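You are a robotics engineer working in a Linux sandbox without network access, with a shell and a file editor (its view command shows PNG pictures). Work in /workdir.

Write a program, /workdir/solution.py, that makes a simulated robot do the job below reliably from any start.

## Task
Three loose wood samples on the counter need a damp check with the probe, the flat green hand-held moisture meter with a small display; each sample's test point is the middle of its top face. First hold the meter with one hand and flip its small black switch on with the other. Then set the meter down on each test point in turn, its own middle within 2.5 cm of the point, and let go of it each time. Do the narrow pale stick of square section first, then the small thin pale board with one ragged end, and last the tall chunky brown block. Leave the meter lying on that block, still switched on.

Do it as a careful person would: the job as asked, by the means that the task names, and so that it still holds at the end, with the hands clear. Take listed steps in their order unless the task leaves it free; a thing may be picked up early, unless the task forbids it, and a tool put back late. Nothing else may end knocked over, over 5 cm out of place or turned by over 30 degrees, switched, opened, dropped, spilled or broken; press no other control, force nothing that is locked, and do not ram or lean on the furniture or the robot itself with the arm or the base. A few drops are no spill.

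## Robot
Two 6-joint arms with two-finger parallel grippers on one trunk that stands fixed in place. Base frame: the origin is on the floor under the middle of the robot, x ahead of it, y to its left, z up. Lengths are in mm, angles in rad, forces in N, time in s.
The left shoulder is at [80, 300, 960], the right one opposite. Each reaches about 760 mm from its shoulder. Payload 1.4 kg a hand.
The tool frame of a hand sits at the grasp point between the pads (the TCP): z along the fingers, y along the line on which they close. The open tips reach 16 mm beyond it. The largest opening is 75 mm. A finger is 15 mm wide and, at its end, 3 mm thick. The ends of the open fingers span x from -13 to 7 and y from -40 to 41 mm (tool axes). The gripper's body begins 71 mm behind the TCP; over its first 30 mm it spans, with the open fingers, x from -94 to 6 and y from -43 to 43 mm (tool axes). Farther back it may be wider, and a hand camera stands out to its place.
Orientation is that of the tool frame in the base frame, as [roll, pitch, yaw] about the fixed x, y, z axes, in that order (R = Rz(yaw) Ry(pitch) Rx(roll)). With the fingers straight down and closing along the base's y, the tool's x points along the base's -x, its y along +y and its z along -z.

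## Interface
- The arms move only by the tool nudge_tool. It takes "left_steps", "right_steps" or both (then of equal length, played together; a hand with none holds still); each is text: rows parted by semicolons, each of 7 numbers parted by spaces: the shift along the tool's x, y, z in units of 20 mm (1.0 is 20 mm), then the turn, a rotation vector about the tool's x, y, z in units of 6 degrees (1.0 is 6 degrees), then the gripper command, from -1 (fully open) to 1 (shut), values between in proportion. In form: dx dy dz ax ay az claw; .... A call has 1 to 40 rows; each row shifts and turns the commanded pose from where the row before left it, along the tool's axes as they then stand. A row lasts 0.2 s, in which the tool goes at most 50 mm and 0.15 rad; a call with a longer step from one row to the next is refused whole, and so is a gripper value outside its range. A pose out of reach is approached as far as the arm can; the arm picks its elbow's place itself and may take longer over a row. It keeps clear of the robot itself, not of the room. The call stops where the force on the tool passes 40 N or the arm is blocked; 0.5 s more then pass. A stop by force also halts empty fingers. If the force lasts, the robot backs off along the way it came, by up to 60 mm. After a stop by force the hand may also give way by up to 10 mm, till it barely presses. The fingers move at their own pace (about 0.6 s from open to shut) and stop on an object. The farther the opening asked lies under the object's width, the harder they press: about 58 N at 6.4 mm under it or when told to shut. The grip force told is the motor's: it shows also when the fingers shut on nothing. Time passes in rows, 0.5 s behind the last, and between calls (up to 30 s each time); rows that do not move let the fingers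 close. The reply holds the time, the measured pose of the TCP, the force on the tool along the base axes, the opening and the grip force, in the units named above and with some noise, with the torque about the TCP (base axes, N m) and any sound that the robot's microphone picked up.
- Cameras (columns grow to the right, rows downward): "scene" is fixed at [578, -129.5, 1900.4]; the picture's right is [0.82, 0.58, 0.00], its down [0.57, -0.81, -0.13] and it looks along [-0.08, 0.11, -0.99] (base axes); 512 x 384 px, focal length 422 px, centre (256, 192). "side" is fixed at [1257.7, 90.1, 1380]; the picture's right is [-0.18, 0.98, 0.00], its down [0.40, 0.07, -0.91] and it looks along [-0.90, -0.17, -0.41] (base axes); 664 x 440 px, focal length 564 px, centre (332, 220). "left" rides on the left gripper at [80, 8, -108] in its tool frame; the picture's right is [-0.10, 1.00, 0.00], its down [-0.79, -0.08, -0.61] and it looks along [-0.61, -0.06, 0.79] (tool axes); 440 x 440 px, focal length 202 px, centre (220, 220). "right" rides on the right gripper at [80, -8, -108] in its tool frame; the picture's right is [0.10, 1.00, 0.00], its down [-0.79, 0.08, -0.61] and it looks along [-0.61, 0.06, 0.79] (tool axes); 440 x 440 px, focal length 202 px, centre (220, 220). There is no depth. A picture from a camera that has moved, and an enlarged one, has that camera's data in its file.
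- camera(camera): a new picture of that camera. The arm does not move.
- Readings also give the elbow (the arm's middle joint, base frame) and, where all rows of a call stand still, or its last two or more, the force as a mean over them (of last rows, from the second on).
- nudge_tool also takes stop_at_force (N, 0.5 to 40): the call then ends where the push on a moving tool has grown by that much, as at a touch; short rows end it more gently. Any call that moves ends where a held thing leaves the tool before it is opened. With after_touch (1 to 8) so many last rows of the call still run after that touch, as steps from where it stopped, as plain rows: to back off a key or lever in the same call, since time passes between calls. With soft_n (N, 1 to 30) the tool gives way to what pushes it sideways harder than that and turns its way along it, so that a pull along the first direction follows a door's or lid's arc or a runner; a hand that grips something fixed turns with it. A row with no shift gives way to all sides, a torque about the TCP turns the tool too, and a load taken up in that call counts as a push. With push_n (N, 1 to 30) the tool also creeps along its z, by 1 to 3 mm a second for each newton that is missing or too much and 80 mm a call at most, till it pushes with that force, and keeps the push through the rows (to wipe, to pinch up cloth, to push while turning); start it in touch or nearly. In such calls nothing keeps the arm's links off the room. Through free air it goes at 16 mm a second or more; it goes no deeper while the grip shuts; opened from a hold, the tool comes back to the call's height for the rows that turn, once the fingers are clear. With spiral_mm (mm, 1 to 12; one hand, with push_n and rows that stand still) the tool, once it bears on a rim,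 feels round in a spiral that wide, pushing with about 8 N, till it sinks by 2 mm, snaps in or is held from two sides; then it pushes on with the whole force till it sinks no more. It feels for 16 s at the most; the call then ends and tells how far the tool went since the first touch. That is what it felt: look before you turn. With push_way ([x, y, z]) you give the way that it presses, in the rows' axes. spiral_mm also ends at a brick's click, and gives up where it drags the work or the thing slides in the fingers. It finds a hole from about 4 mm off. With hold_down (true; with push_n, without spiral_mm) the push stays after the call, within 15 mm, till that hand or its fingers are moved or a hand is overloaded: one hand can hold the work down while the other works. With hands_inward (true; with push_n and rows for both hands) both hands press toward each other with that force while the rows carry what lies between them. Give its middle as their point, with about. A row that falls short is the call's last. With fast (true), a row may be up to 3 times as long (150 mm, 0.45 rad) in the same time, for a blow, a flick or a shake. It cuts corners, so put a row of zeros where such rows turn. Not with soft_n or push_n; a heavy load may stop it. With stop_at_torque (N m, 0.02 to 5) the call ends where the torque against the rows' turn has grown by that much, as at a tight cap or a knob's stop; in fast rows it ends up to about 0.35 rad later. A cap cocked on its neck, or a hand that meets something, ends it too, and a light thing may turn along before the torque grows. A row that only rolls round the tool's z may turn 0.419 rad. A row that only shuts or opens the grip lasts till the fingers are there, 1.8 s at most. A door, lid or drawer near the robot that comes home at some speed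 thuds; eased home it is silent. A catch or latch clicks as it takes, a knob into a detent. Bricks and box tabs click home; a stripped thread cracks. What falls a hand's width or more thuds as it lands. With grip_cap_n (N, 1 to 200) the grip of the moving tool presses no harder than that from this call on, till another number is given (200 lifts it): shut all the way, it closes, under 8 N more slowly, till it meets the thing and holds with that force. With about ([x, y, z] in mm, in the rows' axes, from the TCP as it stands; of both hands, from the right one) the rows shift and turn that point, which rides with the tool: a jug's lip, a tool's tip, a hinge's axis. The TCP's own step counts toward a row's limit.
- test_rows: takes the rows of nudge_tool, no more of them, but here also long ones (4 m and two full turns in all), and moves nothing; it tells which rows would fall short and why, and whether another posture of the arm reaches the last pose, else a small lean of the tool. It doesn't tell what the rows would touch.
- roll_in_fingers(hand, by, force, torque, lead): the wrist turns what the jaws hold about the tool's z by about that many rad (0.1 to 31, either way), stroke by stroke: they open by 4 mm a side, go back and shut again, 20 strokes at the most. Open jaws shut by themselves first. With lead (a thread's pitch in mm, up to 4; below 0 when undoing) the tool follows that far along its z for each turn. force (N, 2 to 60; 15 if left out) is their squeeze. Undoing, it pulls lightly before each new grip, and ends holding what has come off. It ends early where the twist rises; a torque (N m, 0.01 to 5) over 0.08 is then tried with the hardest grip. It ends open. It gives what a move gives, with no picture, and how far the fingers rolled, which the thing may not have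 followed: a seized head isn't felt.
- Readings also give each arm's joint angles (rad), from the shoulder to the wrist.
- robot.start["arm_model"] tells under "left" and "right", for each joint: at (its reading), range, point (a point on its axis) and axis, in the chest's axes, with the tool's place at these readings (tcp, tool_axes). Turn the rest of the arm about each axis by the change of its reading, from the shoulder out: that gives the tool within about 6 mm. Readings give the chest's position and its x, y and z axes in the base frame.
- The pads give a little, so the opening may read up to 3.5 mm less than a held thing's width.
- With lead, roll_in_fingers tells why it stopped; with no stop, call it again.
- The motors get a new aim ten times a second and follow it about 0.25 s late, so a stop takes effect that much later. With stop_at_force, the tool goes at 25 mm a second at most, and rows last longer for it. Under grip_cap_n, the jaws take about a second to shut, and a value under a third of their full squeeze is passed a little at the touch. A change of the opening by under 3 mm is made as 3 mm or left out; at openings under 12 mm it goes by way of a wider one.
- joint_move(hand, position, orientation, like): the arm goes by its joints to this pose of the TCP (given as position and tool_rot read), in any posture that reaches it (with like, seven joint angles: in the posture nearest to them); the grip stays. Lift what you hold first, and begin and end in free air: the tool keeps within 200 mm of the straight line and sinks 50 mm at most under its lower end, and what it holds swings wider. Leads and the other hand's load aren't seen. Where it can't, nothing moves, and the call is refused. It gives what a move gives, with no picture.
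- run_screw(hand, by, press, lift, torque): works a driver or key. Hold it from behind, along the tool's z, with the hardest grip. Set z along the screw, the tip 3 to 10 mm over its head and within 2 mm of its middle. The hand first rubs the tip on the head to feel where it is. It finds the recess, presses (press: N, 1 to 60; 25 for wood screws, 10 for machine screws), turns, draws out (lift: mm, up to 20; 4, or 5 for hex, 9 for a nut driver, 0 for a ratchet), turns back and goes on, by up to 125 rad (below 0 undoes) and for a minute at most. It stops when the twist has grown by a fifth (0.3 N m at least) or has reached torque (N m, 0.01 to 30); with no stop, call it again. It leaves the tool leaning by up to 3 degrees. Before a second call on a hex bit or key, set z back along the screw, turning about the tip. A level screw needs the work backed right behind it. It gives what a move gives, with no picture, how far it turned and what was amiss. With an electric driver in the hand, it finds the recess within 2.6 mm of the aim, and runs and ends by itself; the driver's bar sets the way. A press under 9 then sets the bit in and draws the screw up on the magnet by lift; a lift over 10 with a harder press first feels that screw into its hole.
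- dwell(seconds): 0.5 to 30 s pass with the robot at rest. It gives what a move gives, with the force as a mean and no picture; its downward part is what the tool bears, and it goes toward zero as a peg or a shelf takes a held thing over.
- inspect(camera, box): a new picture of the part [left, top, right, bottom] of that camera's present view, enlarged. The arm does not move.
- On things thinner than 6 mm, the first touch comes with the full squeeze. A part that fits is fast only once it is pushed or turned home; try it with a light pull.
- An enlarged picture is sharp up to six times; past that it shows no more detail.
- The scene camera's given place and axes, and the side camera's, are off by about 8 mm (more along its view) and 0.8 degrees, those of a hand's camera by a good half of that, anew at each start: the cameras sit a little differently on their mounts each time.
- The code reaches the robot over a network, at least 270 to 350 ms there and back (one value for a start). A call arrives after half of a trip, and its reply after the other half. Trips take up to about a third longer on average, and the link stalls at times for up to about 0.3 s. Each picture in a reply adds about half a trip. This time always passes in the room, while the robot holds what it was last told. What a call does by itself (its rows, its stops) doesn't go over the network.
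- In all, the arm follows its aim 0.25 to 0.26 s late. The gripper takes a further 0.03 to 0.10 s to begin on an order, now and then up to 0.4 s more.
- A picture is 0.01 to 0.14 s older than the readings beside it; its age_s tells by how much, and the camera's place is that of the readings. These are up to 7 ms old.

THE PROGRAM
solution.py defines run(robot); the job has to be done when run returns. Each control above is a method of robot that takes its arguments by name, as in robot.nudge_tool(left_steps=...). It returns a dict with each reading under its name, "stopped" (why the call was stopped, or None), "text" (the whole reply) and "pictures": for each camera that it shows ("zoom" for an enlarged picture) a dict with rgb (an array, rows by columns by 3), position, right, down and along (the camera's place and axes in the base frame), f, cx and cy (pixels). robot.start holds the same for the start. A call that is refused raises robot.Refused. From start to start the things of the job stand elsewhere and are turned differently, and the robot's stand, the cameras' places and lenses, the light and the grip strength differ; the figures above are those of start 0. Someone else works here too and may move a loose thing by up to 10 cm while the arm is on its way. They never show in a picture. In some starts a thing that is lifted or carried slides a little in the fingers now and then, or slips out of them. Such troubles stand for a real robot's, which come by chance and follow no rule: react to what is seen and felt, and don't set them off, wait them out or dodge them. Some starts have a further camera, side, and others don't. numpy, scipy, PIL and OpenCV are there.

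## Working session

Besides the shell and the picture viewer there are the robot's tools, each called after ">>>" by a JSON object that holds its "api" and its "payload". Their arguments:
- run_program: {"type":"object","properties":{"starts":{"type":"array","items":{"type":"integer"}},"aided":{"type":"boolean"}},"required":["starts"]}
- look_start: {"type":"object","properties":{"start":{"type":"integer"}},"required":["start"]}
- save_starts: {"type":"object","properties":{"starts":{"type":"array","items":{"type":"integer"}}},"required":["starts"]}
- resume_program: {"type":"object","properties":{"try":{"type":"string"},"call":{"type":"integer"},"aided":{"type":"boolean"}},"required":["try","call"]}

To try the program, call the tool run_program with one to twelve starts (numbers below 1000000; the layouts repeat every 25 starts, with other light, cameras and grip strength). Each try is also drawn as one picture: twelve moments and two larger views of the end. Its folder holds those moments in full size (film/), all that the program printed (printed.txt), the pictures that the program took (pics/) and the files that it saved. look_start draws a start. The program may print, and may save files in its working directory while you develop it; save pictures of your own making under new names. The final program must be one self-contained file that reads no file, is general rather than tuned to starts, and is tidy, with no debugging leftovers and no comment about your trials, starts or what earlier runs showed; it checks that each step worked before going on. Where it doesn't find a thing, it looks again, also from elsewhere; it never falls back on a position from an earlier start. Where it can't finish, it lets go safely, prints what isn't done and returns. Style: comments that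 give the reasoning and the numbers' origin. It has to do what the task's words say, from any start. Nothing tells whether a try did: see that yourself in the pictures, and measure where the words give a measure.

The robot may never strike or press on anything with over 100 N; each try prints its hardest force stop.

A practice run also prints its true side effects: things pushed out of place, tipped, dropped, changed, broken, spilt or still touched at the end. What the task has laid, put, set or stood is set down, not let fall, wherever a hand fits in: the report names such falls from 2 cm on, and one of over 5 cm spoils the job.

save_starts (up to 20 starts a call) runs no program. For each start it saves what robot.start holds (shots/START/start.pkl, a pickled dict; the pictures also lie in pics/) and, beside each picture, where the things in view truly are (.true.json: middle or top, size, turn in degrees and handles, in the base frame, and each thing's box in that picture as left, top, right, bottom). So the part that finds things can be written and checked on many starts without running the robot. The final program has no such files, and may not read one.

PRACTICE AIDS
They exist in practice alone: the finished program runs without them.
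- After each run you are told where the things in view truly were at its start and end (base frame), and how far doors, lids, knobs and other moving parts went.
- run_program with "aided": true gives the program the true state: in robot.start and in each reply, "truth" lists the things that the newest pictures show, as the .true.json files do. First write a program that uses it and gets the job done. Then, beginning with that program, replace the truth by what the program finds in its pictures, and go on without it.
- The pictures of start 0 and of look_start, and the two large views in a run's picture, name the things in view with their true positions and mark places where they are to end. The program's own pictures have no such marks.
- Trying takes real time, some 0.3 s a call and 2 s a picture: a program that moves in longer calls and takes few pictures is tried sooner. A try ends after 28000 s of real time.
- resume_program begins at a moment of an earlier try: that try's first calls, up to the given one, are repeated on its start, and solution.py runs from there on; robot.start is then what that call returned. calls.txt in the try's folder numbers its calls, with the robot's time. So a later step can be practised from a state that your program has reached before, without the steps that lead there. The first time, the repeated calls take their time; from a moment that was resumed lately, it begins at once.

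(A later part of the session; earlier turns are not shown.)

```bash
cd /workdir/dev; cat p3_hand.py p4_plan.py
```

```text
# ---------------------------------------------------------------- the hands
class Trouble(Exception):
    """A step did not work out; the job looks at the counter afresh and goes on."""


# Points that span a hand, in the tool's frame: the stated measures of fingers, body and camera, with the taper of the
# fingers and the bulk of the wrist as the pictures show them.
def finger_points(width, side):
    levels = ((16, -6, 3.5), (0, -20, 5.5), (-20, -33, 8), (-45, -62, 14), (-71, -94, 22))
    return np.array([(x, side * (width / 2 + y), z)
                     for z, back, thick in levels for x in (6, back) for y in (0, thick)])


def camera_points(side):
    return np.vstack([block_points((73, 99), (8 * side - 12, 8 * side + 12), (-103, -129)), [(45, 8 * side, -115)]])


BODY_POINTS = np.vstack([block_points((6, -44, -94), (-45, 0, 45), (-71, -101)),
                         block_points((0, -90), (-45, 45), (-170, -240))])
OPEN = 75.0  # the largest opening

# The joints are soft. STIFFNESS (N m per rad) is the torque that each gives as its aim runs ahead of it, and LAG (rad)
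# is how far ahead the aim must be before friction lets it move; both follow from the arm's own readings.
STIFFNESS = np.array([80, 80, 80, 10, 10, 10])
LAG = np.array([0.003, 0.012, 0.007, 0.006, 0.0045, 0.004])


class Link:
    """The robot with its latest readings, and a count of the clicks that it has heard."""

    def __init__(self, robot):
        self.robot, self.reading, self.clicks = robot, dict(robot.start), 0
        self.lenses = dict(robot.start["pictures"])

    def call(self, control, **arguments):
        reply = getattr(self.robot, control)(**arguments)
        self.reading.update(reply)
        self.clicks += "click" in reply.get("heard", "")
        return reply

    def look(self, camera, T=None, points=None, margin=0):
        """A new picture: the whole view, or enlarged (six times at most) on these points and `margin` mm around."""
        if points is None:
            return View(self.call("camera", camera=camera)["pictures"][camera], T)
        whole = View(self.lenses[camera], T)
        size = np.array(whole.rgb.shape[1::-1])
        px = whole.project(points)
        pad = margin * whole.per_mm(pose(np.mean(points, 0)))
        low, high = np.clip(px.min(0) - pad, 0, size), np.clip(px.max(0) + pad, 0, size)
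        half = size / 2 * np.clip(((high - low) / size).max(), 1 / 6, 1)
        middle = np.clip((low + high) / 2, half, size - half)
        box = [int(v) for v in (*middle - half, *middle + half)]
        return View(self.call("inspect", camera=camera, box=box)["pictures"]["zoom"], whole.T)


def between(start, goal, n):
    """n poses on the straight way to the goal."""
    change = inv(start) @ goal
    return [start @ pose(change[:3, 3] * s, rotvec(change) * s) for s in np.arange(1, n + 1) / n]


def rows_needed(start, goal, step):
    """Rows of at most `step` mm; a turn counts as the way of a point 250 mm off, about the hand's length."""
    change = inv(start) @ goal
    return int(max(norm(change[:3, 3]), 250 * angle(change)) / step) + 1


def drive(aims):
    """Play lists of aims, one list a hand and all of one length.

    Rows of 35 mm and 0.14 rad, 40 to a call, stay within what nudge_tool accepts.
    """
    rows = {hand: [] for hand in aims}
    for goals in zip(*aims.values()):
        starts = [(rows[hand] or [hand.aim])[-1] for hand in aims]
        n = max(rows_needed(a, b, 35) for a, b in zip(starts, goals))
        for hand, a, b in zip(aims, starts, goals):
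            rows[hand] += between(a, b, n)
    first = next(iter(aims))
    for k in range(0, len(rows[first]), 40):
        steps = {hand.name + "_steps": hand.rows(rows[hand][k:k + 40]) for hand in aims}
        reply = first.link.call("nudge_tool", **steps)
        for hand in aims:
            # Where the arm was stopped or fell short, the robot counts the next rows from where the tool is.
            short = any(key.startswith(hand.name + " hand out of reach") for key in reply)
            hand.aim = hand.read() if short or reply["stopped"] else rows[hand][k:k + 40][-1]
        if reply["stopped"]:
            raise Trouble("the arm was stopped: " + reply["stopped"])


class Hand:
    """One arm with its gripper and camera.

    `aim` is the commanded pose and read() the one from the motors. `tool` is where the hand is believed to be: the
    reading, turned by `skew` and moved by `shift`; `placed` tells whether a sighting has set those two yet. `went`
    holds, from -1 to 1, the side on which each joint's friction is taken up. `mount` is the camera's pose in the
    tool's frame, and `held` the meter's while the hand holds it.
    """

    def __init__(self, link, name):
        self.link, self.name, self.side = link, name, 1 if name == "left" else -1
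        self.aim, self.went, self.claw = self.read(), np.zeros(6), -1.0
        self.skew, self.shift = np.eye(4), np.zeros(3)
        self.mount = inv(self.aim) @ View(link.lenses[name]).T
        self.held, self.placed = None, False

    def read(self):
        turn = Rotation.from_euler("xyz", self.link.reading[self.name + "_tool_rot"])
        return pose(self.link.reading[self.name + "_position"], turn.as_rotvec())

    @property
    def width(self):
        return self.link.reading[self.name + "_gripper_width"]

    @property
    def tool(self):
        return shifted(self.read() @ self.skew, self.shift)

    def as_read(self, T):
        return shifted(T, -self.shift) @ inv(self.skew)

    def joints(self, T):
        return joints_for(self.name, self.as_read(np.asarray(T)))[0]

    def slack(self, T):
        return slack(self.name, self.as_read(np.asarray(T)))

    def points(self, width=None):
        width = self.width if width is None else width
        return np.vstack([finger_points(width, 1), finger_points(width, -1), BODY_POINTS, camera_points(self.side)])

    def rows(self, aims):
        """The text for nudge_tool, in its units of 20 mm and 6 degrees."""
        steps = [inv(a) @ b for a, b in zip([self.aim] + aims, aims)]
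        rows = [(*T[:3, 3] / 20, *rotvec(T) / (6 * DEG), self.claw) for T in steps]
        return ";".join(" ".join("%.4f" % value for value in row) for row in rows)

    def command(self, aims):
        drive({self: aims})

    def follow(self, joint_path):
        """Go through these joint angles, aiming ahead by the present sag and by each joint's friction."""
        now = self.joints(self.tool)
        lag = joints_for(self.name, self.aim)[0] - now
        sag = lag - self.went * LAG
        went, aims = self.went, []
        for q, step in zip(joint_path, np.diff(np.vstack([now, joint_path]), axis=0)):
            # A joint that has less than 0.004 rad (1 to 2 mm at the tool) to go is only partly wound up for it.
            went = went + np.minimum(np.abs(step) / 0.004, 1) * (np.sign(step) - went)
            aims.append(tool_at(self.name, q + sag + went * LAG))
        self.command(aims)
        # A joint that moved has its friction taken up that way; one that stuck has it somewhere between.
        moved = self.joints(self.tool) - now
        taken_up = (joints_for(self.name, self.aim)[0] - self.joints(self.tool) - lag) / LAG
        self.went = np.where(np.abs(moved) > 0.004, went if len(aims) > 2 else np.sign(moved),
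                             np.clip(self.went + taken_up, -0.8, 0.8))

    def arc(self, start, goal, step):
        """Poses on the way that turns all joints evenly; unlike a straight line, it stays within their ranges."""
        a, b = self.joints(start), self.joints(goal)
        n = max(rows_needed(start, goal, step), int(np.abs(b - a).max() / (0.005 * step)) + 1)
        return [shifted(tool_at(self.name, a + (b - a) * s) @ self.skew, self.shift) for s in np.arange(1, n + 1) / n]

    def swing(self, goal):
        """Go by an arc through free air."""
        self.follow(self.joints(self.arc(self.tool, goal, 20)))

    def move(self, goal, step):
        """Go in a straight line, `step` mm to a row."""
        if self.slack(goal) < 0.5:
            raise Trouble("the %s hand cannot reach that far" % self.name)
        self.follow(self.joints(between(self.tool, goal, rows_needed(self.tool, goal, step))))

    def settle(self, goal, within=1.5, tries=5):
        """Go slowly, and correct until the reading is `within` mm and a degree of the goal."""
        for _ in range(tries):
            left = inv(self.tool) @ goal
            if norm(left[:3, 3]) < within and angle(left) < 1 * DEG:
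                break
            self.move(goal, 6)

    def wound(self, force, point):
        """How far the joints' aims must run ahead for the hand to press with `force` at `point`."""
        q, local = self.joints(self.tool), apply(inv(self.tool), [point])
        # The point's way in mm for 0.001 rad of a joint is that joint's lever in m.
        levers = [apply(tool_at(self.name, q + step) - tool_at(self.name, q), local)[0] for step in 0.001 * np.eye(6)]
        return np.array(levers) @ force / STIFFNESS

    def jaws(self, width):
        self.claw = 1 - 2 * width / OPEN
        self.command([self.aim] * 2)

    def cover_from_afar(self, view, margin):
        """Mask this hand and its arm (65 mm round the links' axes) in the scene camera's picture."""
        elbow = self.link.reading[self.name + "_elbow"] + self.shift
        for part in (finger_points(self.width, 1), finger_points(self.width, -1), BODY_POINTS,
                     np.vstack([camera_points(self.side), [(0, 0, -115)]])):
            view.hide(apply(self.tool, part), margin)
        view.hide([apply(self.tool, [WRIST_IN_TOOL])[0], elbow], 65)
        view.hide([BASE[self.name], elbow], 65)

    def look(self, points=None, margin=0):
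        """A picture from the hand's camera, with its own fingers masked."""
        view = self.link.look(self.name, self.tool @ self.mount, points, margin)
        view.T = self.tool @ self.mount  # from the readings that came with the picture
        for side in (1, -1):
            view.hide(apply(self.tool, finger_points(self.width, side)))
        return view

    def calibrate(self):
        """Find how the camera truly sits on its mount (stated to some 5 mm and 0.5 degrees) from the open fingers."""
        view = self.look(apply(self.tool, [(0, -40, 16), (0, 40, 16)]), 20)
        view.T, view.hidden[:] = self.mount, 0
        fingers, agree = locate(view, np.eye(4), finger_edges, 14, (6, 6, 6, 0.008, 0.008, 0.008))
        if agree > 0.6:
            self.mount = inv(fingers) @ self.mount
        return agree > 0.6

    def take_bearing(self, known, seen, sure=False):
        """A thing that lies at `known` showed at `seen`: put the difference down to the hand.

        Returns the thing's pose as the corrected hand sees it. The hands lie up to about 6 degrees off their readings,
        and the scene camera adds some. A larger turn more likely means that the thing itself has been turned, unless
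        it is `sure` to be as known; it then stays with the thing.
        """
        skew = self.skew @ inv(self.tool) @ known @ inv(seen) @ self.tool
        in_hand = inv(self.tool) @ seen
        if sure or angle(skew) < (6.5 if self.placed else 9.5) * DEG or angle(inv(self.skew) @ skew) < 4 * DEG:
            self.skew = pose(turn=rotvec(skew))
        self.shift = self.shift + (known - self.tool @ in_hand)[:3, 3]
        self.placed = True
        return self.tool @ in_hand


# ---------------------------------------------------------------- what stands on the counter
METER_POINTS = block_points((-72, -36, 0, 36, 72), (-26, 0, 26), (0,))  # its footprint, pins included
METER_HULL = np.vstack([SHELL, meter_ring(-1, 7), meter_ring(3, 0), block_points((-50, -33), (-5, 5), (36,)),
                        block_points((73,), (-10, 10), (8, 16))])  # case, lever and pins
UNDERSIDE = np.array([(x, y, 0.0) for x in range(-68, 55, 2) for y in range(-21, 22, 2)])
MIDDLE_X = -4.0  # between the middle of the case (-7), on which it balances, and the middle with the pins (0)
CLUTTER_Z = COUNTER_Z + 40  # the tools that lie about on the counter are lower than this
MAP_CORNER = map_frame(COUNTER_Z, 0, MAP_SHAPE)[:2, 3]


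def box_gap(points, T, size):
    """Distance of each point from a box whose top face has the pose T."""
    local = apply(inv(T), points.reshape(-1, 3)) + (0, 0, size[2] / 2)
    return norm(np.maximum(np.abs(local) - np.array(size) / 2, 0), axis=1).reshape(points.shape[:-1])


def at_level(view, T, z):
    """Slide a pose along the camera's line of sight to the height at which the thing must lie."""
    return flat(*view.on_plane(view.project(T[:3, 3]), z), yaw_of(T))


class Counter:
    """Where the samples and the meter were last seen, and maps of the distance from the edge and from other things.

    `meter` is None while a hand holds it. `under` names the sample on which it lies level, and `lit` tells whether it
    is on (None where the picture leaves that open). An `eye` is a function that takes a new picture, as Hand.look.
    """

    def __init__(self):
        self.samples, self.meter, self.under, self.lit = {}, None, None, None
        self.from_edge = self.from_clutter = np.full(MAP_SHAPE[::-1], 200.0)

    def fit_sample(self, eye, name, guess):
        """The sample's pose near the guess, its agreement, and the share of its edges that is in sight."""
        view = eye([guess[:3, 3]], 105)
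        if self.meter is not None:
            view.hide(apply(self.meter, METER_HULL), 2)
        T, agree = locate_sample(view, guess, name, 10, (10, 10, 25, 0.025, 0.025, 0.06))
        return at_level(view, T, guess[2, 3]), agree, shown(view, guess, box_edges(SIZE[name])).mean()

    def has_left(self, eye, name):
        """Whether enough of a sample's place is in sight to tell that it is no longer there."""
        _, agree, in_sight = self.fit_sample(eye, name, self.samples[name])
        return in_sight > 0.4 and agree < 0.48

    def find_sample(self, eye, whole, name):
        """Look where the sample last was, then everywhere. One that the meter covers too much to be fitted stays."""
        known = self.samples.get(name)
        covered = (known is not None and self.meter is not None
                   and box_gap(apply(self.meter, UNDERSIDE), known, SIZE[name]).min() < 3)

        def guesses():
            if known is not None:
                yield known
            if not covered:
                yield from box_candidates(whole, name)

        for guess in guesses():
            T, agree, in_sight = self.fit_sample(eye, name, guess)
            if agree > 0.5 and (in_sight > 0.6 or covered):
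                self.samples[name] = T
                return True
        return covered

    def resting(self, T):
        """The pose in which a meter at T's place and heading comes to rest on the counter and the samples.

        That is the plane which clears all that lies under it and is lowest at the meter's middle; after a slip the
        meter may well lean on a sample.
        """
        level = T = flat(*T[:3, 3], yaw_of(T))
        for _ in range(2):
            points = apply(T, UNDERSIDE)
            ground = np.full(len(points), COUNTER_Z)
            for name, top in self.samples.items():
                over = np.all(np.abs(apply(inv(top), points)[:, :2]) < np.array(SIZE[name][:2]) / 2 - 2, axis=1)
                ground[over] = np.maximum(ground[over], top[2, 3])
            plane = np.c_[np.ones(len(points)), UNDERSIDE[:, :2]]
            bounds = [(0, None), (-0.7, 0.7), (-0.7, 0.7)]
            z, nose_up, left_up = linprog((1, MIDDLE_X, 0), -plane, -ground, bounds=bounds).x
            pitch = np.arcsin(nose_up)
            T = (shifted(level, (0, 0, z - level[2, 3])) @ pose(turn=(0, -pitch, 0))
                 @ pose(turn=(np.arcsin(left_up / np.cos(pitch)), 0, 0)))
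        return T

    def laid(self, view, T):
        """Slide a fitted meter along the line of sight until it rests on something."""
        top = view.project(apply(T, [(0, 0, 22)])[0])
        for _ in range(3):
            T = self.resting(T)
            seen = apply(T, [(0, 0, 22)])[0]
            T = shifted(T, view.on_plane(top, seen[2]) - seen)
        return T

    def find_meter(self, eye, whole):
        """Fit the meter, both ways round, to the greenest patch; see whether it is on and what it lies on."""
        middle = greenest(whole)
        if middle is None:
            return False
        view = eye([middle[:3, 3]], 105)
        fits = []
        for turn in (0, np.pi):
            guess = middle @ flat(0, 0, 0, turn) @ pose((7, 0, 0))
            for _ in range(2):
                fits.append(locate(view, self.laid(view, guess), meter_edges, 12, (10, 10, 20, 0.08, 0.08, 0.1)))
                guess = fits[-1][0]
        T, agree = best_of(fits)
        if agree < 0.45:
            return False
        # Glare can blank a lit display, so only the lever proves "off"; it is small and needs a close fit to be read.
        lean = lever_lean(view, T) if agree > 0.8 else 0
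        self.lit = True if lean > 0.3 or shows_digits(view, T) else False if lean < -0.15 else None
        self.meter = self.laid(view, T)
        level = self.meter[2, 2] > 0.999
        self.under = next((name for name, top in self.samples.items()
                           if level and abs(top[2, 3] - self.meter[2, 3]) < 2), None)
        return True

    def search(self, eye, wanted):
        """Look for the wanted things through this eye; returns those that it did not find."""
        whole = eye()
        return [name for name in wanted
                if not (self.find_meter(eye, whole) if name == "meter" else self.find_sample(eye, whole, name))]

    def map_free_room(self, whole):
        """The top is the hull of what looks like wood; all else on it, bar small white flecks, is in the way."""
        light, red, yellow = cv2.split(against_counter(whole))
        wood = ((np.abs(red) < 0.09) & (yellow > -0.1) & (light > -0.6)).astype(np.uint8)
        white = (light > 0) & (wood == 0) & (np.abs(red) < 0.2)
        flecks = white & (cv2.morphologyEx(white.astype(np.uint8), cv2.MORPH_OPEN, np.ones((15, 15))) == 0)
        if self.meter is not None:
            whole.hide(apply(self.meter, METER_HULL), 6)
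        for name, T in self.samples.items():
            whole.hide(apply(T, box_corners(SIZE[name], 10)))
        top = np.zeros(MAP_SHAPE[::-1], np.uint8)
        bare = from_above(whole, wood, COUNTER_Z, 0, MAP_SHAPE)[0]
        cv2.fillConvexPoly(top, cv2.convexHull(largest_patch(bare)), 1)
        things = ((wood == 0) & ~flecks & (whole.hidden == 0)).astype(np.uint8)
        things = from_above(whole, things, COUNTER_Z + 10, 0, MAP_SHAPE)[0]
        things = cv2.morphologyEx(things & cv2.erode(top, np.ones((15, 15))), cv2.MORPH_OPEN, np.ones((4, 4)))
        self.from_edge = CELL * cv2.distanceTransform(top, cv2.DIST_L2, 5)
        self.from_clutter = CELL * np.minimum(cv2.distanceTransform(1 - things, cv2.DIST_L2, 5), 200)

    @staticmethod
    def lookup(chart, points):
        cells = np.round((points[..., :2] - MAP_CORNER) / CELL).astype(int)
        return chart[np.clip(cells[..., 1], 0, chart.shape[0] - 1), np.clip(cells[..., 0], 0, chart.shape[1] - 1)]

    def gaps(self, points, but=None):
        """For each set of points, its distance from the clutter and the samples, `but` for one."""
        gap = np.hypot(self.lookup(self.from_clutter, points), np.maximum(points[..., 2] - CLUTTER_Z, 0)) + 3
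        for name, T in self.samples.items():
            if name != but:
                gap = np.minimum(gap, box_gap(points, T, SIZE[name]))
        return gap.min(-1)

    def room(self, points):
        """As gaps, with the counter's top counted too."""
        return np.minimum(self.gaps(points), points[..., 2].min(-1) - COUNTER_Z)


# ---------------------------------------------------------------- planning
def grip_pose(x, tilt):
    """Pose of the tool in the meter's frame: across its sides at x, the tips' lowest corner 3 mm over its foot."""
    return pose((x, 0, 3 + 16 * np.cos(tilt) + 5.7 * np.sin(tilt))) @ tilted(tilt)


# The grips on offer. Tilting the hand and gripping toward the rear both add reach. But far from its middle the
# meter's weight twists it in the pads, and tilted beyond 40 degrees the camera sees it nearly end-on.
GRIP_X, GRIP_TILT = (a.ravel() for a in np.meshgrid([20, 5, -10, -25, -42], np.arange(10, 66, 5) * DEG))
GRIPS = np.array([grip_pose(x, tilt) for x, tilt in zip(GRIP_X, GRIP_TILT)])
GRIP_COST = (3 * (np.minimum(GRIP_X + 5, 0) / 40) ** 2 + 0.3 * (GRIP_TILT - 25 * DEG) ** 2
             + np.maximum(GRIP_TILT / DEG - 40, 0) ** 2 / 100)
HOVER = 35.0  # from this high over their grip, the fingers clear the 24 mm case
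STOPOVER = 2.0  # cost of one more setting down and picking up; a margin that will only just do costs twice that
HOPELESS = 1000.0


def pinch(room, plenty, least):
    """Cost of a margin: nothing where there is plenty, 4 at the least that will do, rising steeply below."""
    return 4 * (np.maximum(plenty - room, 0) / (plenty - least)) ** 3


def flip_room(x, tilt):
    """Gap between the two hands as the switch is flipped: a linear fit to their shapes, over the holder's grip."""
    return np.where(x > -17, 43 + 0.42 * np.minimum(x, 12) - 0.92 * tilt / DEG, 0)


FLIP_COST = np.where(flip_room(GRIP_X, GRIP_TILT) > 12, pinch(flip_room(GRIP_X, GRIP_TILT), 26, 12), np.inf)


def grip_of(held):
    """Place along the meter, height and tilt of the tool, from the meter's pose in the hand."""
    grip = inv(held)
    return grip[0, 3], grip[2, 3], np.arctan2(grip[0, 2], -grip[2, 2])


def squared(held):
    """The pads centre the meter and square it up; it can only slide and swing in the plane between them."""
    x, z, tilt = grip_of(held)
    return inv(pose((x, 0, z)) @ tilted(tilt))


def fit_to_flip(hand):
    """Whether the grip as it turned out, a little off the planned one, leaves the other hand room."""
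    x, _, tilt = grip_of(hand.held)
    return flip_room(x, tilt) > 9


def handling_cost(counter, hand, rests, support, grips):
    """Cost of standing the meter at each of `rests`, or lifting it from there, with each of `grips`.

    The tips are steered by sight to within 3 mm; the rest of the hand needs 10 mm, for its unsure turn.
    """
    tools = rests[:, None] @ grips
    reach = np.minimum(hand.slack(tools), hand.slack(shifted(tools, (0, 0, HOVER))))
    cost = np.full(reach.shape, np.inf)
    ok = reach > 7
    points = hand.points(OPEN)
    tips = points[:, 2] > -30
    cost[ok] = (pinch(reach[ok], 38, 10) + pinch(counter.gaps(apply(tools[ok], points[tips]), support), 25, 3)
                + pinch(counter.room(apply(tools[ok], points[~tips])), 32, 10))
    return cost


def rests_on(counter, name):
    """Poses of the meter with its middle on a sample's test point, at any heading away from the robot, and costs."""
    top = counter.samples[name]
    rests = np.array([flat(*top[:3, 3], yaw) @ pose((-MIDDLE_X, 0, 0)) for yaw in np.arange(-90, 91, 6) * DEG])
    return rests, pinch(counter.gaps(apply(rests, METER_POINTS), name), 25, 6)


def free_spots(counter):
    """Poses of the meter on the bare counter in front of the robot, clear of things and of the edge, and costs."""
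    spots = np.array([flat(x, y, COUNTER_Z, yaw * DEG) for x in range(390, 660, 22) for y in range(-330, 391, 24)
                      for yaw in range(-60, 61, 20)])
    cost = (pinch(counter.gaps(apply(spots, METER_POINTS)), 40, 16)
            + pinch(counter.lookup(counter.from_edge, spots[:, :3, 3]), 95, 52))
    return spots[cost < 6], cost[cost < 6]


def effort(a, b):
    """A small cost for carrying the meter from a to b, to choose among equally good places."""
    return norm((a - b)[:2, 3]) / 1000 + 0.2 * yaw_of(inv(a) @ b) ** 2


class Route:
    """Costs of doing the remaining steps, with stops on the bare counter to change the grip or the hand.

    They are worked out from the last step backward, so that the meter is never left where no hand can go on with it.
    `to_go[hand]` is the cost from holding it in each grip; `from_rest` and `from_spot` are those from its lying in
    each pose on the next sample and on the counter.
    """

    def __init__(self, counter, hands, steps):
        self.counter, self.step = counter, steps[0]
        self.spots, spot_cost = free_spots(counter)
        at_spots = {h: handling_cost(counter, h, self.spots, None, GRIPS) for h in hands}
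        self.to_go = {h: np.zeros(len(GRIPS)) for h in hands}

        def onward(lift):
            return np.min([(lift[h] + GRIP_COST + self.to_go[h]).min(1, initial=HOPELESS) for h in hands], 0)

        for step in reversed(steps):
            if step in SIZE:
                self.rests, cost = rests_on(counter, step)
                at_rests = {h: handling_cost(counter, h, self.rests, step, GRIPS) for h in hands}
                self.from_rest = cost + (onward(at_rests) if step != steps[-1] else 0)
                direct = {h: (at_rests[h] + self.from_rest[:, None]).min(0) for h in hands}
            else:
                direct = {h: FLIP_COST + self.to_go[h] for h in hands}
            self.to_go = direct
            for _ in range(3):  # up to three stops before a step
                self.from_spot = STOPOVER + spot_cost + onward(at_spots)
                stopping = {h: (at_spots[h] + self.from_spot[:, None]).min(0, initial=np.inf) for h in hands}
                self.to_go = {h: np.minimum(direct[h], stopping[h]) for h in hands}

    def pick(self, hand, failed):
        """Cost and number of this hand's best grip on the meter as it lies; grips like the failed ones cost more."""
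        lift = handling_cost(self.counter, hand, self.counter.meter[None], self.counter.under, GRIPS)[0]
        cost = lift + GRIP_COST + np.minimum(self.to_go[hand], HOPELESS)
        for grip in (grip for who, grip in failed if who is hand):
            cost[(GRIP_X == GRIP_X[grip]) & (np.abs(GRIP_TILT - GRIP_TILT[grip]) < 12 * DEG)] += STOPOVER
        return cost.min(), cost.argmin()

    def destination(self, hand, direct):
        """Where the meter that this hand holds goes next: its pose there, and the sample under it or None."""
        options = [(self.spots, self.from_spot, None)]
        if direct and self.step in SIZE:
            options.append((self.rests, self.from_rest, self.step))
        best = np.inf, None, None
        for rests, onward, support in options:
            costs = handling_cost(self.counter, hand, rests, support, inv(hand.held)[None])[:, 0] + onward
            for cost, T in zip(costs, rests):
                best = min(best, (cost + effort(hand.tool @ hand.held, T), T, support), key=lambda option: option[0])
        if best[1] is None:
            raise Trouble("there is no place within reach to set the meter down")
        return best[1:]


def from_arm(hand, tool, T):
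    """How far T lies, seen from above, from the line between the shoulder and the tool."""
    return norm(np.linspace(BASE[hand.name], tool[:3, 3], 20)[:, :2] - T[:2, 3], axis=1).min()


# The lever is pushed with the edge of the free hand's shut fingers, 11 mm behind their ends: the thin ends themselves
# would slide under its overhang and push at its foot. The places of that point are given in the meter's frame, with y
# toward the holder's side.
PUSH_POINT = np.array([5.6, 0, 5])
STAND_OFF = (-80, -88, 68)  # far enough off for hands whose readings disagree by 40 mm
APPROACH = ((-66, -38, 42), (-61, 5, 36), (-56, 5, 31.5))  # each nearer, as the sightings get surer
LEVER = (-50.5, 5, 31)  # the rear face of the lever at "off", near its top


def poke(holder, x, y, z):
    """Pose of the free hand, in the meter's frame, with its PUSH_POINT at x, y, z.

    It comes from its own side, sloping down by 12 degrees and a little from the rear, which keeps the two grippers
    apart and lets its camera see the meter.
    """
    s = holder.side
    from_rear = np.clip(16 - 0.35 * grip_of(holder.held)[0], 9, 20) * DEG
    return pose((x, s * y, z), (-s * 102 * DEG, 0, 0)) @ pose(turn=(0, from_rear, 0)) @ pose(-PUSH_POINT)


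def flip_station(counter, holder, other):
    """Where to hold the meter for the flip: in reach of both hands, and low over bare counter in case it slips."""
    stations = np.array([flat(x, y, z, -holder.side * yaw * DEG) for x in range(400, 661, 20)
                         for y in range(-200, 201, 25) for z in (945, 970, 1000, 1025) for yaw in range(0, 61, 12)])
    footprints = apply(stations, METER_POINTS)
    cost = pinch(counter.lookup(counter.from_edge, stations[:, :3, 3]), 100, 45) + (stations[:, 2, 3] - 945) / 80
    cost += 0.2 * pinch(counter.gaps(footprints * (1, 1, 0) + (0, 0, COUNTER_Z)), 20, 0)
    cost += pinch(counter.room(footprints), 40, 22)
    # The free hand is tested at its stand-off and with the lever pushed over.
    for hand, T, width in ((holder, inv(holder.held), 54), (other, poke(holder, -35, 5, 31), 0),
                           (other, poke(holder, *STAND_OFF), 0)):
        tools = stations @ T
        cost += pinch(hand.slack(tools), 35, 10) + pinch(counter.room(apply(tools, hand.points(width))), 45, 22)
    cost += [effort(holder.tool @ holder.held, T) for T in stations]
    return stations[cost.argmin()]
```

```bash
cd /workdir/dev; cat p5_job.py
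```

```text
# ---------------------------------------------------------------- the job
STEPS = ("switch", "stick", "board", "block")
ROUNDS = 30  # the job takes four to seven where nothing goes wrong; the rest is for slips and moved things
# How far the meter may lie from where a hand expects it, along and about its own axes (see fit):
LOOSE = (12, 12, 12, 0.06, 0.06, 0.06)  # by the errors of one hand
ASKEW = (20, 20, 20, 0.12, 0.12, 0.08)  # by those of both hands
SLOPING = (12, 12, 12, 0.2, 0.2, 0.08)  # when it leans on something
GRIPPED = (12, 2, 12, 0.02, 0.08, 0.02)  # between the pads
# The case is 43 to 52 mm wide; the opening may read 3.5 mm less, or a little more where the sides taper.
HELD_MIN, HELD_MAX = 38, 56
ON_POINT = 14  # the task allows 25 mm; the rest is kept for the error of the look from above


class Job:
    """`steps` is what is left to do, and `setbacks` counts the rounds in a row that went wrong.

    `doubted` holds the samples that have to be looked for anew, `laid_on` the one that the meter was just left on,
    and `failed_grips` the grips that did not lift it.
    """

    def __init__(self, robot):
        self.link = Link(robot)
        self.hands = [Hand(self.link, name) for name in HANDS]
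        self.counter = Counter()
        self.steps = list(STEPS)
        self.doubted = set()
        self.laid_on, self.setbacks, self.failed_grips = None, 0, []

    @property
    def holder(self):
        return next((hand for hand in self.hands if hand.held is not None), None)

    def other(self, hand):
        return self.hands[hand is self.hands[0]]

    def route(self):
        return Route(self.counter, self.hands, self.steps)

    # ------------------------------------------------------------ moving about
    def room(self, hand, path):
        """For each tool pose, how far the hand and its load stay from all that is on the counter."""
        points = hand.points()
        if hand.held is not None:
            points = np.vstack([points, apply(hand.held, METER_POINTS)])
        points = apply(np.array(path), points)
        room = self.counter.room(points)
        if self.counter.meter is not None:
            room = np.minimum(room, box_gap(points, self.counter.meter @ pose((0, 0, 34)), (146, 54, 34)).min(-1))
        return room

    @staticmethod
    def raised(hand, T, level):
        """A tool pose lifted to this level; drawn in and tipped forward as far as it takes to stay in reach."""
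        T = shifted(T, (0, 0, max(level - T[2, 3], 0)))
        inward = (BASE[hand.name] - T[:3, 3]) * (1, 1, 0)
        share, tip = (a.ravel() for a in np.meshgrid(np.arange(0, 0.3, 0.005), np.arange(0, 45, 2) * DEG))
        options = np.array([shifted(T, inward * s) @ pose(turn=(0, -t, 0)) for s, t in zip(share, tip)])
        return options[(share + 0.5 * tip + np.maximum(12 - hand.slack(options), 0)).argmin()]

    def rise(self, hand, by):
        hand.move(self.raised(hand, hand.tool, hand.tool[2, 3] + by), 6)

    def travel(self, hand, goal):
        """Go by the lowest way that keeps 28 mm clear, so that a meter that slips has not far to fall.

        The levels run from the block's top to well over it with a load. Near its ends a way may be as tight as they.
        """
        start, best = hand.tool, (np.inf, None)
        for level in (0, 980, 1005, 1030, 1055, 1080, 1110):
            stops = [start] + [self.raised(hand, T, level) for T in (start, goal) if T[2, 3] < level] + [goal]
            path = [T for a, b in zip(stops, stops[1:]) for T in hand.arc(a, b, 16)]
            room = self.room(hand, [start] + path)
            places = np.array([start] + path)[:, :3, 3]
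            from_ends = [room[k] + 0.2 * norm(places - places[k], axis=1) - 3 for k in (0, -1)]
            lack = (np.minimum(28, np.minimum(*from_ends)) - room).max()
            if lack < best[0] - 1:
                best = lack, path
            if lack <= 0:
                break
        hand.follow(hand.joints(best[1]))

    def park(self, hand):
        """Take an empty hand up and back, out of the scene camera's view of the counter."""
        goal = pose((290, hand.side * 360, 1100), (0, 0, hand.side * 0.2)) @ tilted(55 * DEG)
        if norm((hand.tool - goal)[:3, 3]) > 60:
            # A hand that lies level beside the other one backs out the way it came.
            if norm((hand.tool - self.other(hand).tool)[:3, 3]) < 170 and hand.tool[2, 2] > -0.4:
                hand.move(shifted(hand.tool @ pose((-15, 0, -70)), (0, 0, 25)), 8)
            if hand.tool[2, 3] < 1030:
                self.rise(hand, 1040 - hand.tool[2, 3])
            self.travel(hand, goal)
        if hand.claw > -1:
            hand.jaws(OPEN)

    @staticmethod
    def wake(hand):
        """The hands begin below the counter's top: lift this one, and calibrate it against a plain background."""
        hand.move(shifted(hand.tool, (0, 0, 100)), 20)
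        x = hand.tool[0, 3] + 10
        for y, tilt in ((310, 20), (250, 10), (340, 30)):
            hand.swing(pose((x, hand.side * y, 1040)) @ tilted(tilt * DEG))
            if hand.calibrate():
                break

    # ------------------------------------------------------------ looking from above
    def scene(self, points=None, margin=0):
        """A picture from the scene camera, with the robot and its load masked."""
        view = self.link.look("scene", None, points, margin)
        for hand in self.hands:
            hand.cover_from_afar(view, 12)
        if self.holder:
            view.hide(apply(self.holder.tool @ self.holder.held, METER_HULL), 12)
        return view

    def survey(self):
        """Find the meter and the samples; what the scene camera misses, the hands' cameras seek from four places."""
        self.counter.meter = self.counter.under = None
        missing = self.counter.search(self.scene, ["meter", *SIZE])
        for hand in self.hands:
            for y in (250, 60):
                if missing:
                    hand.swing(pose((480, hand.side * y, 1130)) @ tilted(50 * DEG))
                    missing = self.counter.search(hand.look, missing)
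            self.park(hand)
        if missing:
            raise Trouble("not in sight: the " + ", the ".join(missing))
        self.counter.map_free_room(self.scene())

    def look_out(self, hand):
        """Find the doubted samples while this hand holds the meter, moving its arm aside where it may hide them."""
        missing = self.counter.search(self.scene, [name for name in SIZE if name in self.doubted])
        been = [self.counter.samples[name] for name in missing]
        for _ in range(3):
            if missing:
                # 105 mm clears the block, wherever it may now stand.
                spots = [shifted(T, (0, 0, 105)) @ inv(hand.held) for T in free_spots(self.counter)[0]]
                spots = [T for T in spots if hand.slack(T) > 10] or [hand.tool]
                self.rise(hand, max(spots[0][2, 3] - hand.tool[2, 3], 0))
                been.append(max(spots, key=lambda T: min(from_arm(hand, T, B) for B in been)))
                self.travel(hand, been[-1])
                missing = self.counter.search(self.scene, missing)
        if missing:
            raise Trouble("not in sight: the " + ", the ".join(missing))

    def watch(self):
        """Someone may have moved a sample while the arm was on its way: check before the hand goes down."""
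        for name in SIZE:
            if name not in self.doubted and name != self.counter.under and self.counter.has_left(self.scene, name):
                self.doubted.add(name)
                raise Trouble("the %s is not where it was" % name)

    def sight_from_above(self, hand):
        """Correct the hand's place by the meter that it holds, as seen by the camera that placed the samples."""
        meter = hand.tool @ hand.held
        view = self.link.look("scene", None, apply(meter, SHELL), 35)
        for each in self.hands:
            each.cover_from_afar(view, 5)
        seen, agree = locate(view, meter, meter_edges, 16, (10, 10, 10, 0.03, 0.03, 0.03), all_round=0.6)
        if agree > 0.35:
            believed, seen = (apply(T, [(0, 0, 22)])[0] for T in (meter, seen))
            hand.shift = hand.shift + view.on_plane(view.project(seen), believed[2]) - believed

    # ------------------------------------------------------------ looking with the hands
    def sight_meter(self, hand, meter, span):
        """Find the lying meter within `span` mm of its expected pose, and take the hand's bearing from it."""
        view = hand.look(apply(meter, SHELL), 12 + span)
        # Close up the last sighting is the best start; a search could jump to another distance.
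        seen, agree = locate(view, meter, meter_edges, span if span > 10 else 0, LOOSE)
        if span <= 10 and agree < 0.55:
            seen, agree = locate(view, meter, meter_edges, span, LOOSE)
        # How a meter leans is hard to see from straight above, so the first look tries other slopes.
        if span > 40 and (agree < 0.62 or meter[2, 2] < 0.99):
            level = flat(*meter[:3, 3], yaw_of(meter))
            slopes = [(0, 0), (0, 15), (0, -15), (0, 30), (0, -30), (22, 0), (-22, 0), (45, 0), (-45, 0)]
            guesses = [level @ pose(turn=(roll * DEG, pitch * DEG, 0)) for roll, pitch in slopes]
            seen, agree = best_of([(seen, agree)] + [locate(view, T, meter_edges, span, SLOPING) for T in guesses])
        # More than a hand's own error means that the meter was moved, unless fresh surveys keep giving the same.
        limit = (25 if hand.placed else 35) + 12 * self.setbacks
        if agree < (0.5 if span > 10 else 0.4) or norm((seen - meter)[:2, 3]) > limit:
            raise Trouble("the meter is not where it was")
        meter = hand.take_bearing(meter, seen)
        if not self.other(hand).placed:  # much of the shift is the scene camera's, and so the same for both hands
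            self.other(hand).shift = hand.shift.copy()
        return meter

    @staticmethod
    def from_the_side(holder, other, span):
        """The held meter's pose as the free hand's camera sees it, and its agreement."""
        meter = holder.tool @ holder.held
        view = other.look(apply(meter, SHELL), 12 + span)
        edges = side_edges(apply(inv(holder.held), finger_points(holder.width, -holder.side)))
        if span <= 10:
            return locate(view, meter, edges, span, LOOSE)
        # At first the hands may disagree by 10 degrees, and the search only shifts: try three slopes, then once more.
        best = best_of(locate(view, meter @ pose(turn=(0, a * DEG, 0)), edges, span, ASKEW) for a in (0, 5, -5))
        return best_of([best, locate(view, best[0], edges, span, ASKEW)])

    def line_up(self, holder, other, span):
        """Bring the free hand's bearing into line with the holder's."""
        seen, agree = self.from_the_side(holder, other, span)
        # A shape that has slid along the case still agrees to about 0.6 with its long edges alone.
        if agree < 0.65 - 0.05 * self.setbacks:
            raise Trouble("the free hand's camera does not find the meter")
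        return other.take_bearing(holder.tool @ holder.held, seen, sure=True)

    def check_hold(self, hand):
        """See that the meter is still in the hand and how it now sits there; returns whether its display is lit."""
        meter = hand.tool @ hand.held
        view = hand.look(apply(meter, SHELL), 15)
        seen, agree = locate(view, meter, meter_edges, 0, GRIPPED)
        if agree < 0.55:
            self.link.call("dwell", seconds=0.7)  # time for the fingers to shut, if it has just slipped out
        if not HELD_MIN < hand.width < HELD_MAX:
            raise Trouble("the meter is not in the hand")
        if agree < 0.55:
            # It may have slid or swung. A pose that hides most of its outline agrees too easily, and is rated down.
            swings = [hand.tool @ pose(turn=(0, a * DEG, 0)) @ hand.held for a in (0, -12, 12, -25, 25)]
            fits = [(seen, agree)] + [locate(view, T, meter_edges, 15, GRIPPED) for T in swings]
            merit = [share * shown(view, T, meter_edges)[0] for T, share in fits]
            best = np.argmax(merit)
            if merit[best] > merit[0] + 0.07 and fits[best][1] > 0.52:
                seen, agree = fits[best]
        if agree < 0.36:
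            raise Trouble("the meter has turned in the hand")
        hand.held = squared(inv(hand.tool) @ seen)
        return shows_digits(view, seen)

    @staticmethod
    def past_load(hand, tool, view):
        """The view as it would be from this tool pose, with the fingers and the held meter masked."""
        view.T, view.hidden[:] = tool @ hand.mount, 0
        for part in (finger_points(hand.width, 1), finger_points(hand.width, -1), apply(hand.held, METER_HULL)):
            view.hide(apply(tool, part), 1.5)
        return view

    def viewpoints(self, hand, name, rest):
        """Tool poses near the meter's place of rest, best first: most of the sample in sight, and little detour."""
        top, edges = self.counter.samples[name], box_edges(SIZE[name])
        view = View(self.link.lenses[hand.name])
        options = []
        for offset in block_points((-20, 20, 55), (-105, -70, 0, 70, 105), (45, 80)):
            tool = rest @ pose(offset) @ inv(hand.held)
            if hand.slack(tool) > 10 and self.room(hand, [tool])[0] > 24:
                merit = np.sqrt(shown(self.past_load(hand, tool, view), top, edges)).sum()
                edge = self.counter.lookup(self.counter.from_edge, (tool @ hand.held)[:3, 3])
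                cost = norm(offset) / 70 + norm((tool - hand.tool)[:3, 3]) / 200 + pinch(edge, 70, 25)
                options.append((cost - merit, tool))
        return [tool for _, tool in sorted(options, key=lambda option: option[0])]

    def sight_sample(self, hand, name, rest):
        """Take the hand's bearing from the sample, from beside it: straight over it the meter would hide it."""
        top = self.counter.samples[name]
        tools = self.viewpoints(hand, name, rest)
        for tool in tools[:1] + [T for T in tools if norm((T - tools[0])[:3, 3]) > 60][:1]:
            self.travel(hand, tool)
            self.check_hold(hand)
            self.watch()
            view = hand.look(apply(top, box_corners(SIZE[name])), 25)
            view = self.past_load(hand, hand.tool, view)
            seen, agree = locate_sample(view, top, name, 30, (8, 8, 10, 0.03, 0.03, 0.03))
            if agree > 0.5:
                hand.take_bearing(top, seen)
                return
        # Where the scene camera has just found it anew, that sighting has to do.
        if name not in self.doubted:
            self.doubted.add(name)
            raise Trouble("the hand's camera does not find the " + name)

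    # ------------------------------------------------------------ picking the meter up
    def fetch(self):
        """Come down on the meter in stages, with a new sighting at each, grip it by its sides and lift it."""
        route = self.route()
        hand = min(self.hands, key=lambda h: route.pick(h, self.failed_grips)[0])
        meter, (cost, grip) = self.counter.meter, route.pick(hand, self.failed_grips)
        if cost == np.inf:
            raise Trouble("the meter is out of reach")
        # The first look is from high enough to clear the block, should that have been moved.
        above = [self.raised(hand, meter @ pose((-20, 0, 0)) @ GRIPS[grip], meter[2, 3] + z)
                 for z in (95, 115, 135, 155)]
        self.travel(hand, next((T for T in above if self.room(hand, [T])[0] > 35), above[-1]))
        meter = self.counter.meter = self.sight_meter(hand, meter, 45)
        self.watch()
        cost, grip = self.route().pick(hand, self.failed_grips)
        if cost == np.inf:
            raise Trouble("the meter is out of the %s hand's reach" % hand.name)
        self.travel(hand, meter @ pose((0, 0, HOVER)) @ GRIPS[grip])
        meter = self.sight_meter(hand, meter, 15)
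        self.failed_grips.append((hand, grip))  # until it has lifted the meter
        # On a sample the tips stay a little higher, or they might pinch the wood as well.
        goal = pose((0, 0, 3.5 * (meter[2, 3] > COUNTER_Z + 3))) @ GRIPS[grip]
        for height in (HOVER, 14, 0):
            hand.settle(meter @ pose((0, 0, height)) @ goal, 2.5 if height else 1.5, tries=3)
            meter = self.sight_meter(hand, meter, 8)
        hand.settle(meter @ goal)
        # The open fingers have 11 mm to spare on each side, and the pads must get well onto the 24 mm case.
        if np.any(np.abs(inv(meter) @ hand.tool - goal)[:3, 3] > (10, 7, 4.5)):
            raise Trouble("the fingers did not get down beside the meter")
        hand.held, self.counter.meter, self.counter.under = squared(inv(hand.tool) @ meter), None, None
        hand.jaws(0)
        self.check_hold(hand)
        self.rise(hand, HOVER + 5)
        self.check_hold(hand)
        self.failed_grips.pop()

    # ------------------------------------------------------------ the switch
    def press(self, holder, other):
        """Push the lever harder and harder until it clicks; a switch takes 2 to 25 N.

        Both arms are soft and would only bend away, so both are wound up against each other by the same force.
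        """
        meter = holder.tool @ holder.held
        lever = apply(meter, [LEVER])[0]
        way = meter[:3, :3] @ (1, 0, -0.2)  # a little downward, so that the fingers do not ride up the lever
        per_newton = {holder: holder.wound(-way, lever), other: other.wound(way, lever)}
        base = {hand: joints_for(hand.name, hand.aim)[0] for hand in per_newton}

        def aims(forces):
            return {hand: [tool_at(hand.name, base[hand] + f * per_newton[hand]) for f in forces] for hand in base}

        clicks, force = self.link.clicks, 0
        for peak in range(2, 27, 2):
            if min(slack(hand.name, T) for hand, (T,) in aims([peak]).items()) < 1:
                break
            # An arm that ends a call far behind its aim counts as blocked, so over 8 N each push eases off again.
            forces = list(np.arange(peak, force, -0.7)[::-1])
            force = min(peak, 8)
            if peak > force:
                forces += [peak, *range(peak, force - 1, -2)]
            drive(aims(forces))
            if self.link.clicks > clicks or holder.width < HELD_MIN:
                break
            # Push no harder once the fingers are past the lever, short of it or over its top.
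            seen, agree = self.from_the_side(holder, other, 8)
            x, y, z = apply(inv(seen) @ other.tool, [PUSH_POINT])[0]
            if agree < 0.4 or x > LEVER[0] + 12 or holder.side * y < -4 or z > 36:
                break
        drive(aims(np.linspace(force, 0, force + 2)[1:]))

    def flip(self, holder, other):
        """Hold the meter out and push its lever over with the free hand; a click or a lit display proves it on."""
        self.travel(holder, flip_station(self.counter, holder, other) @ inv(holder.held))
        self.check_hold(holder)
        meter = holder.tool @ holder.held
        other.jaws(0)
        self.travel(other, self.raised(other, meter @ poke(holder, *STAND_OFF) @ pose((0, 0, -40)), 1040))
        self.watch()
        other.move(meter @ poke(holder, *STAND_OFF), 10)
        for _ in range(3):
            self.check_hold(holder)
            meter = self.line_up(holder, other, 50)
            for place in APPROACH:
                other.settle(meter @ poke(holder, *place))
                meter = self.line_up(holder, other, 8)
            clicks = self.link.clicks
            other.move(meter @ poke(holder, *LEVER), 3)
            self.attempt(self.press, holder, other)
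            if self.link.clicks > clicks:
                self.steps.pop(0)
            # Draw back along the fingers, so as not to sweep the lever back.
            other.move(other.tool @ pose((-6, 0, -40)), 6)
            other.move(holder.tool @ holder.held @ poke(holder, *STAND_OFF), 10)
            if self.check_hold(holder) and self.steps[0] == "switch":
                self.steps.pop(0)
            if self.steps[0] != "switch":
                self.park(other)
                return
        raise Trouble("the switch did not go over")

    # ------------------------------------------------------------ setting the meter down
    @staticmethod
    def lower(hand, place, floor):
        """Sink in steps of 4 mm, steering toward `place`; returns whether the meter landed above `floor`.

        Friction drowns the force of a light touch. The touch shows instead in the hand staying 9 mm behind its aim,
        which is more than friction holds back and still only a few newtons; most of that is then taken back.
        """
        start, asked, sank = hand.tool[2, 3], 0.0, 4.0
        while hand.tool[2, 3] > floor:
            before = hand.tool[:3, 3]
            step = np.r_[np.clip(place - before, -3, 3)[:2] * 0.6 * (sank > 2.5), -4]
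            hand.command([shifted(hand.aim, step / 2), shifted(hand.aim, step)])
            asked, sank = asked + 4, before[2] - hand.tool[2, 3]
            if asked - (start - hand.tool[2, 3]) >= 9:
                hand.command([shifted(hand.aim, (0, 0, 8))])
                return True
        return False

    def touch_down(self, hand, place, floor):
        if not self.lower(hand, place, floor):
            raise Trouble("there is nothing under the meter")

    def release(self, hand):
        self.counter.meter, hand.held = hand.tool @ hand.held, None
        hand.jaws(OPEN)
        self.rise(hand, HOVER + 10)

    def deliver(self, hand):
        """Lay the meter on the next sample, or on the counter if the route goes by a new grip, and let go."""
        rest, support = self.route().destination(hand, True)
        self.watch()
        if support:
            self.sight_sample(hand, support, rest)
        self.travel(hand, rest @ pose((0, 0, HOVER)) @ inv(hand.held))
        self.watch()
        self.check_hold(hand)
        self.sight_from_above(hand)
        hand.settle(rest @ pose((0, 0, 14)) @ inv(hand.held))
        self.check_hold(hand)
        self.sight_from_above(hand)
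        goal = rest @ inv(hand.held)
        hand.move(shifted(goal, (0, 0, 7)), 4)
        # The lowest sample is 19 mm high: a meter that sinks 13 mm too deep has missed it.
        self.touch_down(hand, goal[:3, 3], goal[2, 3] - (13 if support else 30))
        # The soft arm may creep as it bears down, and the stick is narrow. With the height now known, a second
        # landing can stop just at the touch.
        if support and norm((hand.tool - goal)[:2, 3]) > 4.5:
            goal[2, 3] = hand.tool[2, 3]
            self.rise(hand, 16)
            hand.settle(shifted(goal, (0, 0, 16)), tries=3)
            hand.move(shifted(goal, (0, 0, 8)), 4)
            self.lower(hand, goal[:3, 3], goal[2, 3] + 1.5)
        self.release(hand)
        self.laid_on = support

    def put_aside(self, hand):
        """Set the meter on a free spot by touch alone, when the cameras are of no help."""
        rest, _ = self.route().destination(hand, False)
        self.travel(hand, rest @ pose((0, 0, HOVER + 20)) @ inv(hand.held))
        self.touch_down(hand, hand.tool[:3, 3], COUNTER_Z - 15)
        self.release(hand)

    # ------------------------------------------------------------ the rounds
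    def take_stock(self):
        """Strike off the step that the survey shows done. A meter that is off has tested nothing."""
        counter, laid_on, self.laid_on = self.counter, self.laid_on, None
        if counter.lit is False:
            self.steps = list(STEPS)
        elif counter.lit and self.steps[0] == "switch":
            self.steps.pop(0)
        elif laid_on and laid_on == counter.under:
            if norm((counter.meter @ pose((MIDDLE_X, 0, 0)) - counter.samples[laid_on])[:2, 3]) < ON_POINT:
                self.steps.pop(0)

    def clear_hands(self):
        for hand in self.hands:
            if hand.width < 4:  # shut on nothing
                hand.held = None
            if hand.held is None:
                self.park(hand)

    def round(self):
        """Carry the meter one stage on, from wherever the last round left it."""
        self.clear_hands()
        if self.holder and self.setbacks >= 3:  # this grip leads nowhere
            self.put_aside(self.holder)
            return
        if self.holder:
            self.look_out(self.holder)
            self.check_hold(self.holder)
        else:
            self.survey()
            self.take_stock()
            if not self.steps:
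                return
            self.fetch()
        hand = self.holder
        if self.steps[0] == "switch" and fit_to_flip(hand):
            # The free hand's bearing at the flip holds for that posture alone, and includes the holder's error.
            other = self.other(hand)
            bearing = other.skew, other.shift, other.placed
            try:
                self.flip(hand, other)
            finally:
                other.skew, other.shift, other.placed = bearing
        self.deliver(hand)
        self.doubted.clear()

    def let_go(self):
        """On giving up: set the meter down on a free spot, failing that where it is, and take the hands away."""
        self.clear_hands()
        if self.holder:
            try:
                self.put_aside(self.holder)
            except Trouble:
                if self.holder:
                    self.touch_down(self.holder, self.holder.tool[:3, 3], COUNTER_Z - 15)
                    self.release(self.holder)
            self.clear_hands()

    def attempt(self, step, *arguments):
        try:
            step(*arguments)
        except (Trouble, self.link.robot.Refused) as trouble:
            print("Setback:", trouble)
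            return False
        return True

    def work(self):
        for hand in self.hands:
            self.attempt(self.wake, hand)
        for _ in range(ROUNDS):
            self.setbacks = 0 if self.attempt(self.round) else self.setbacks + 1
            if not self.steps:
                print("Done: the meter is on, has lain on the stick and the board, and lies on the block.")
                return
            if self.setbacks > 5:
                break
        self.attempt(self.let_go)
        undone = ["switching the meter on" if step == "switch" else "testing the " + step for step in self.steps]
        print("Not done:", ", ".join(undone))


def run(robot):
    Job(robot).work()
```

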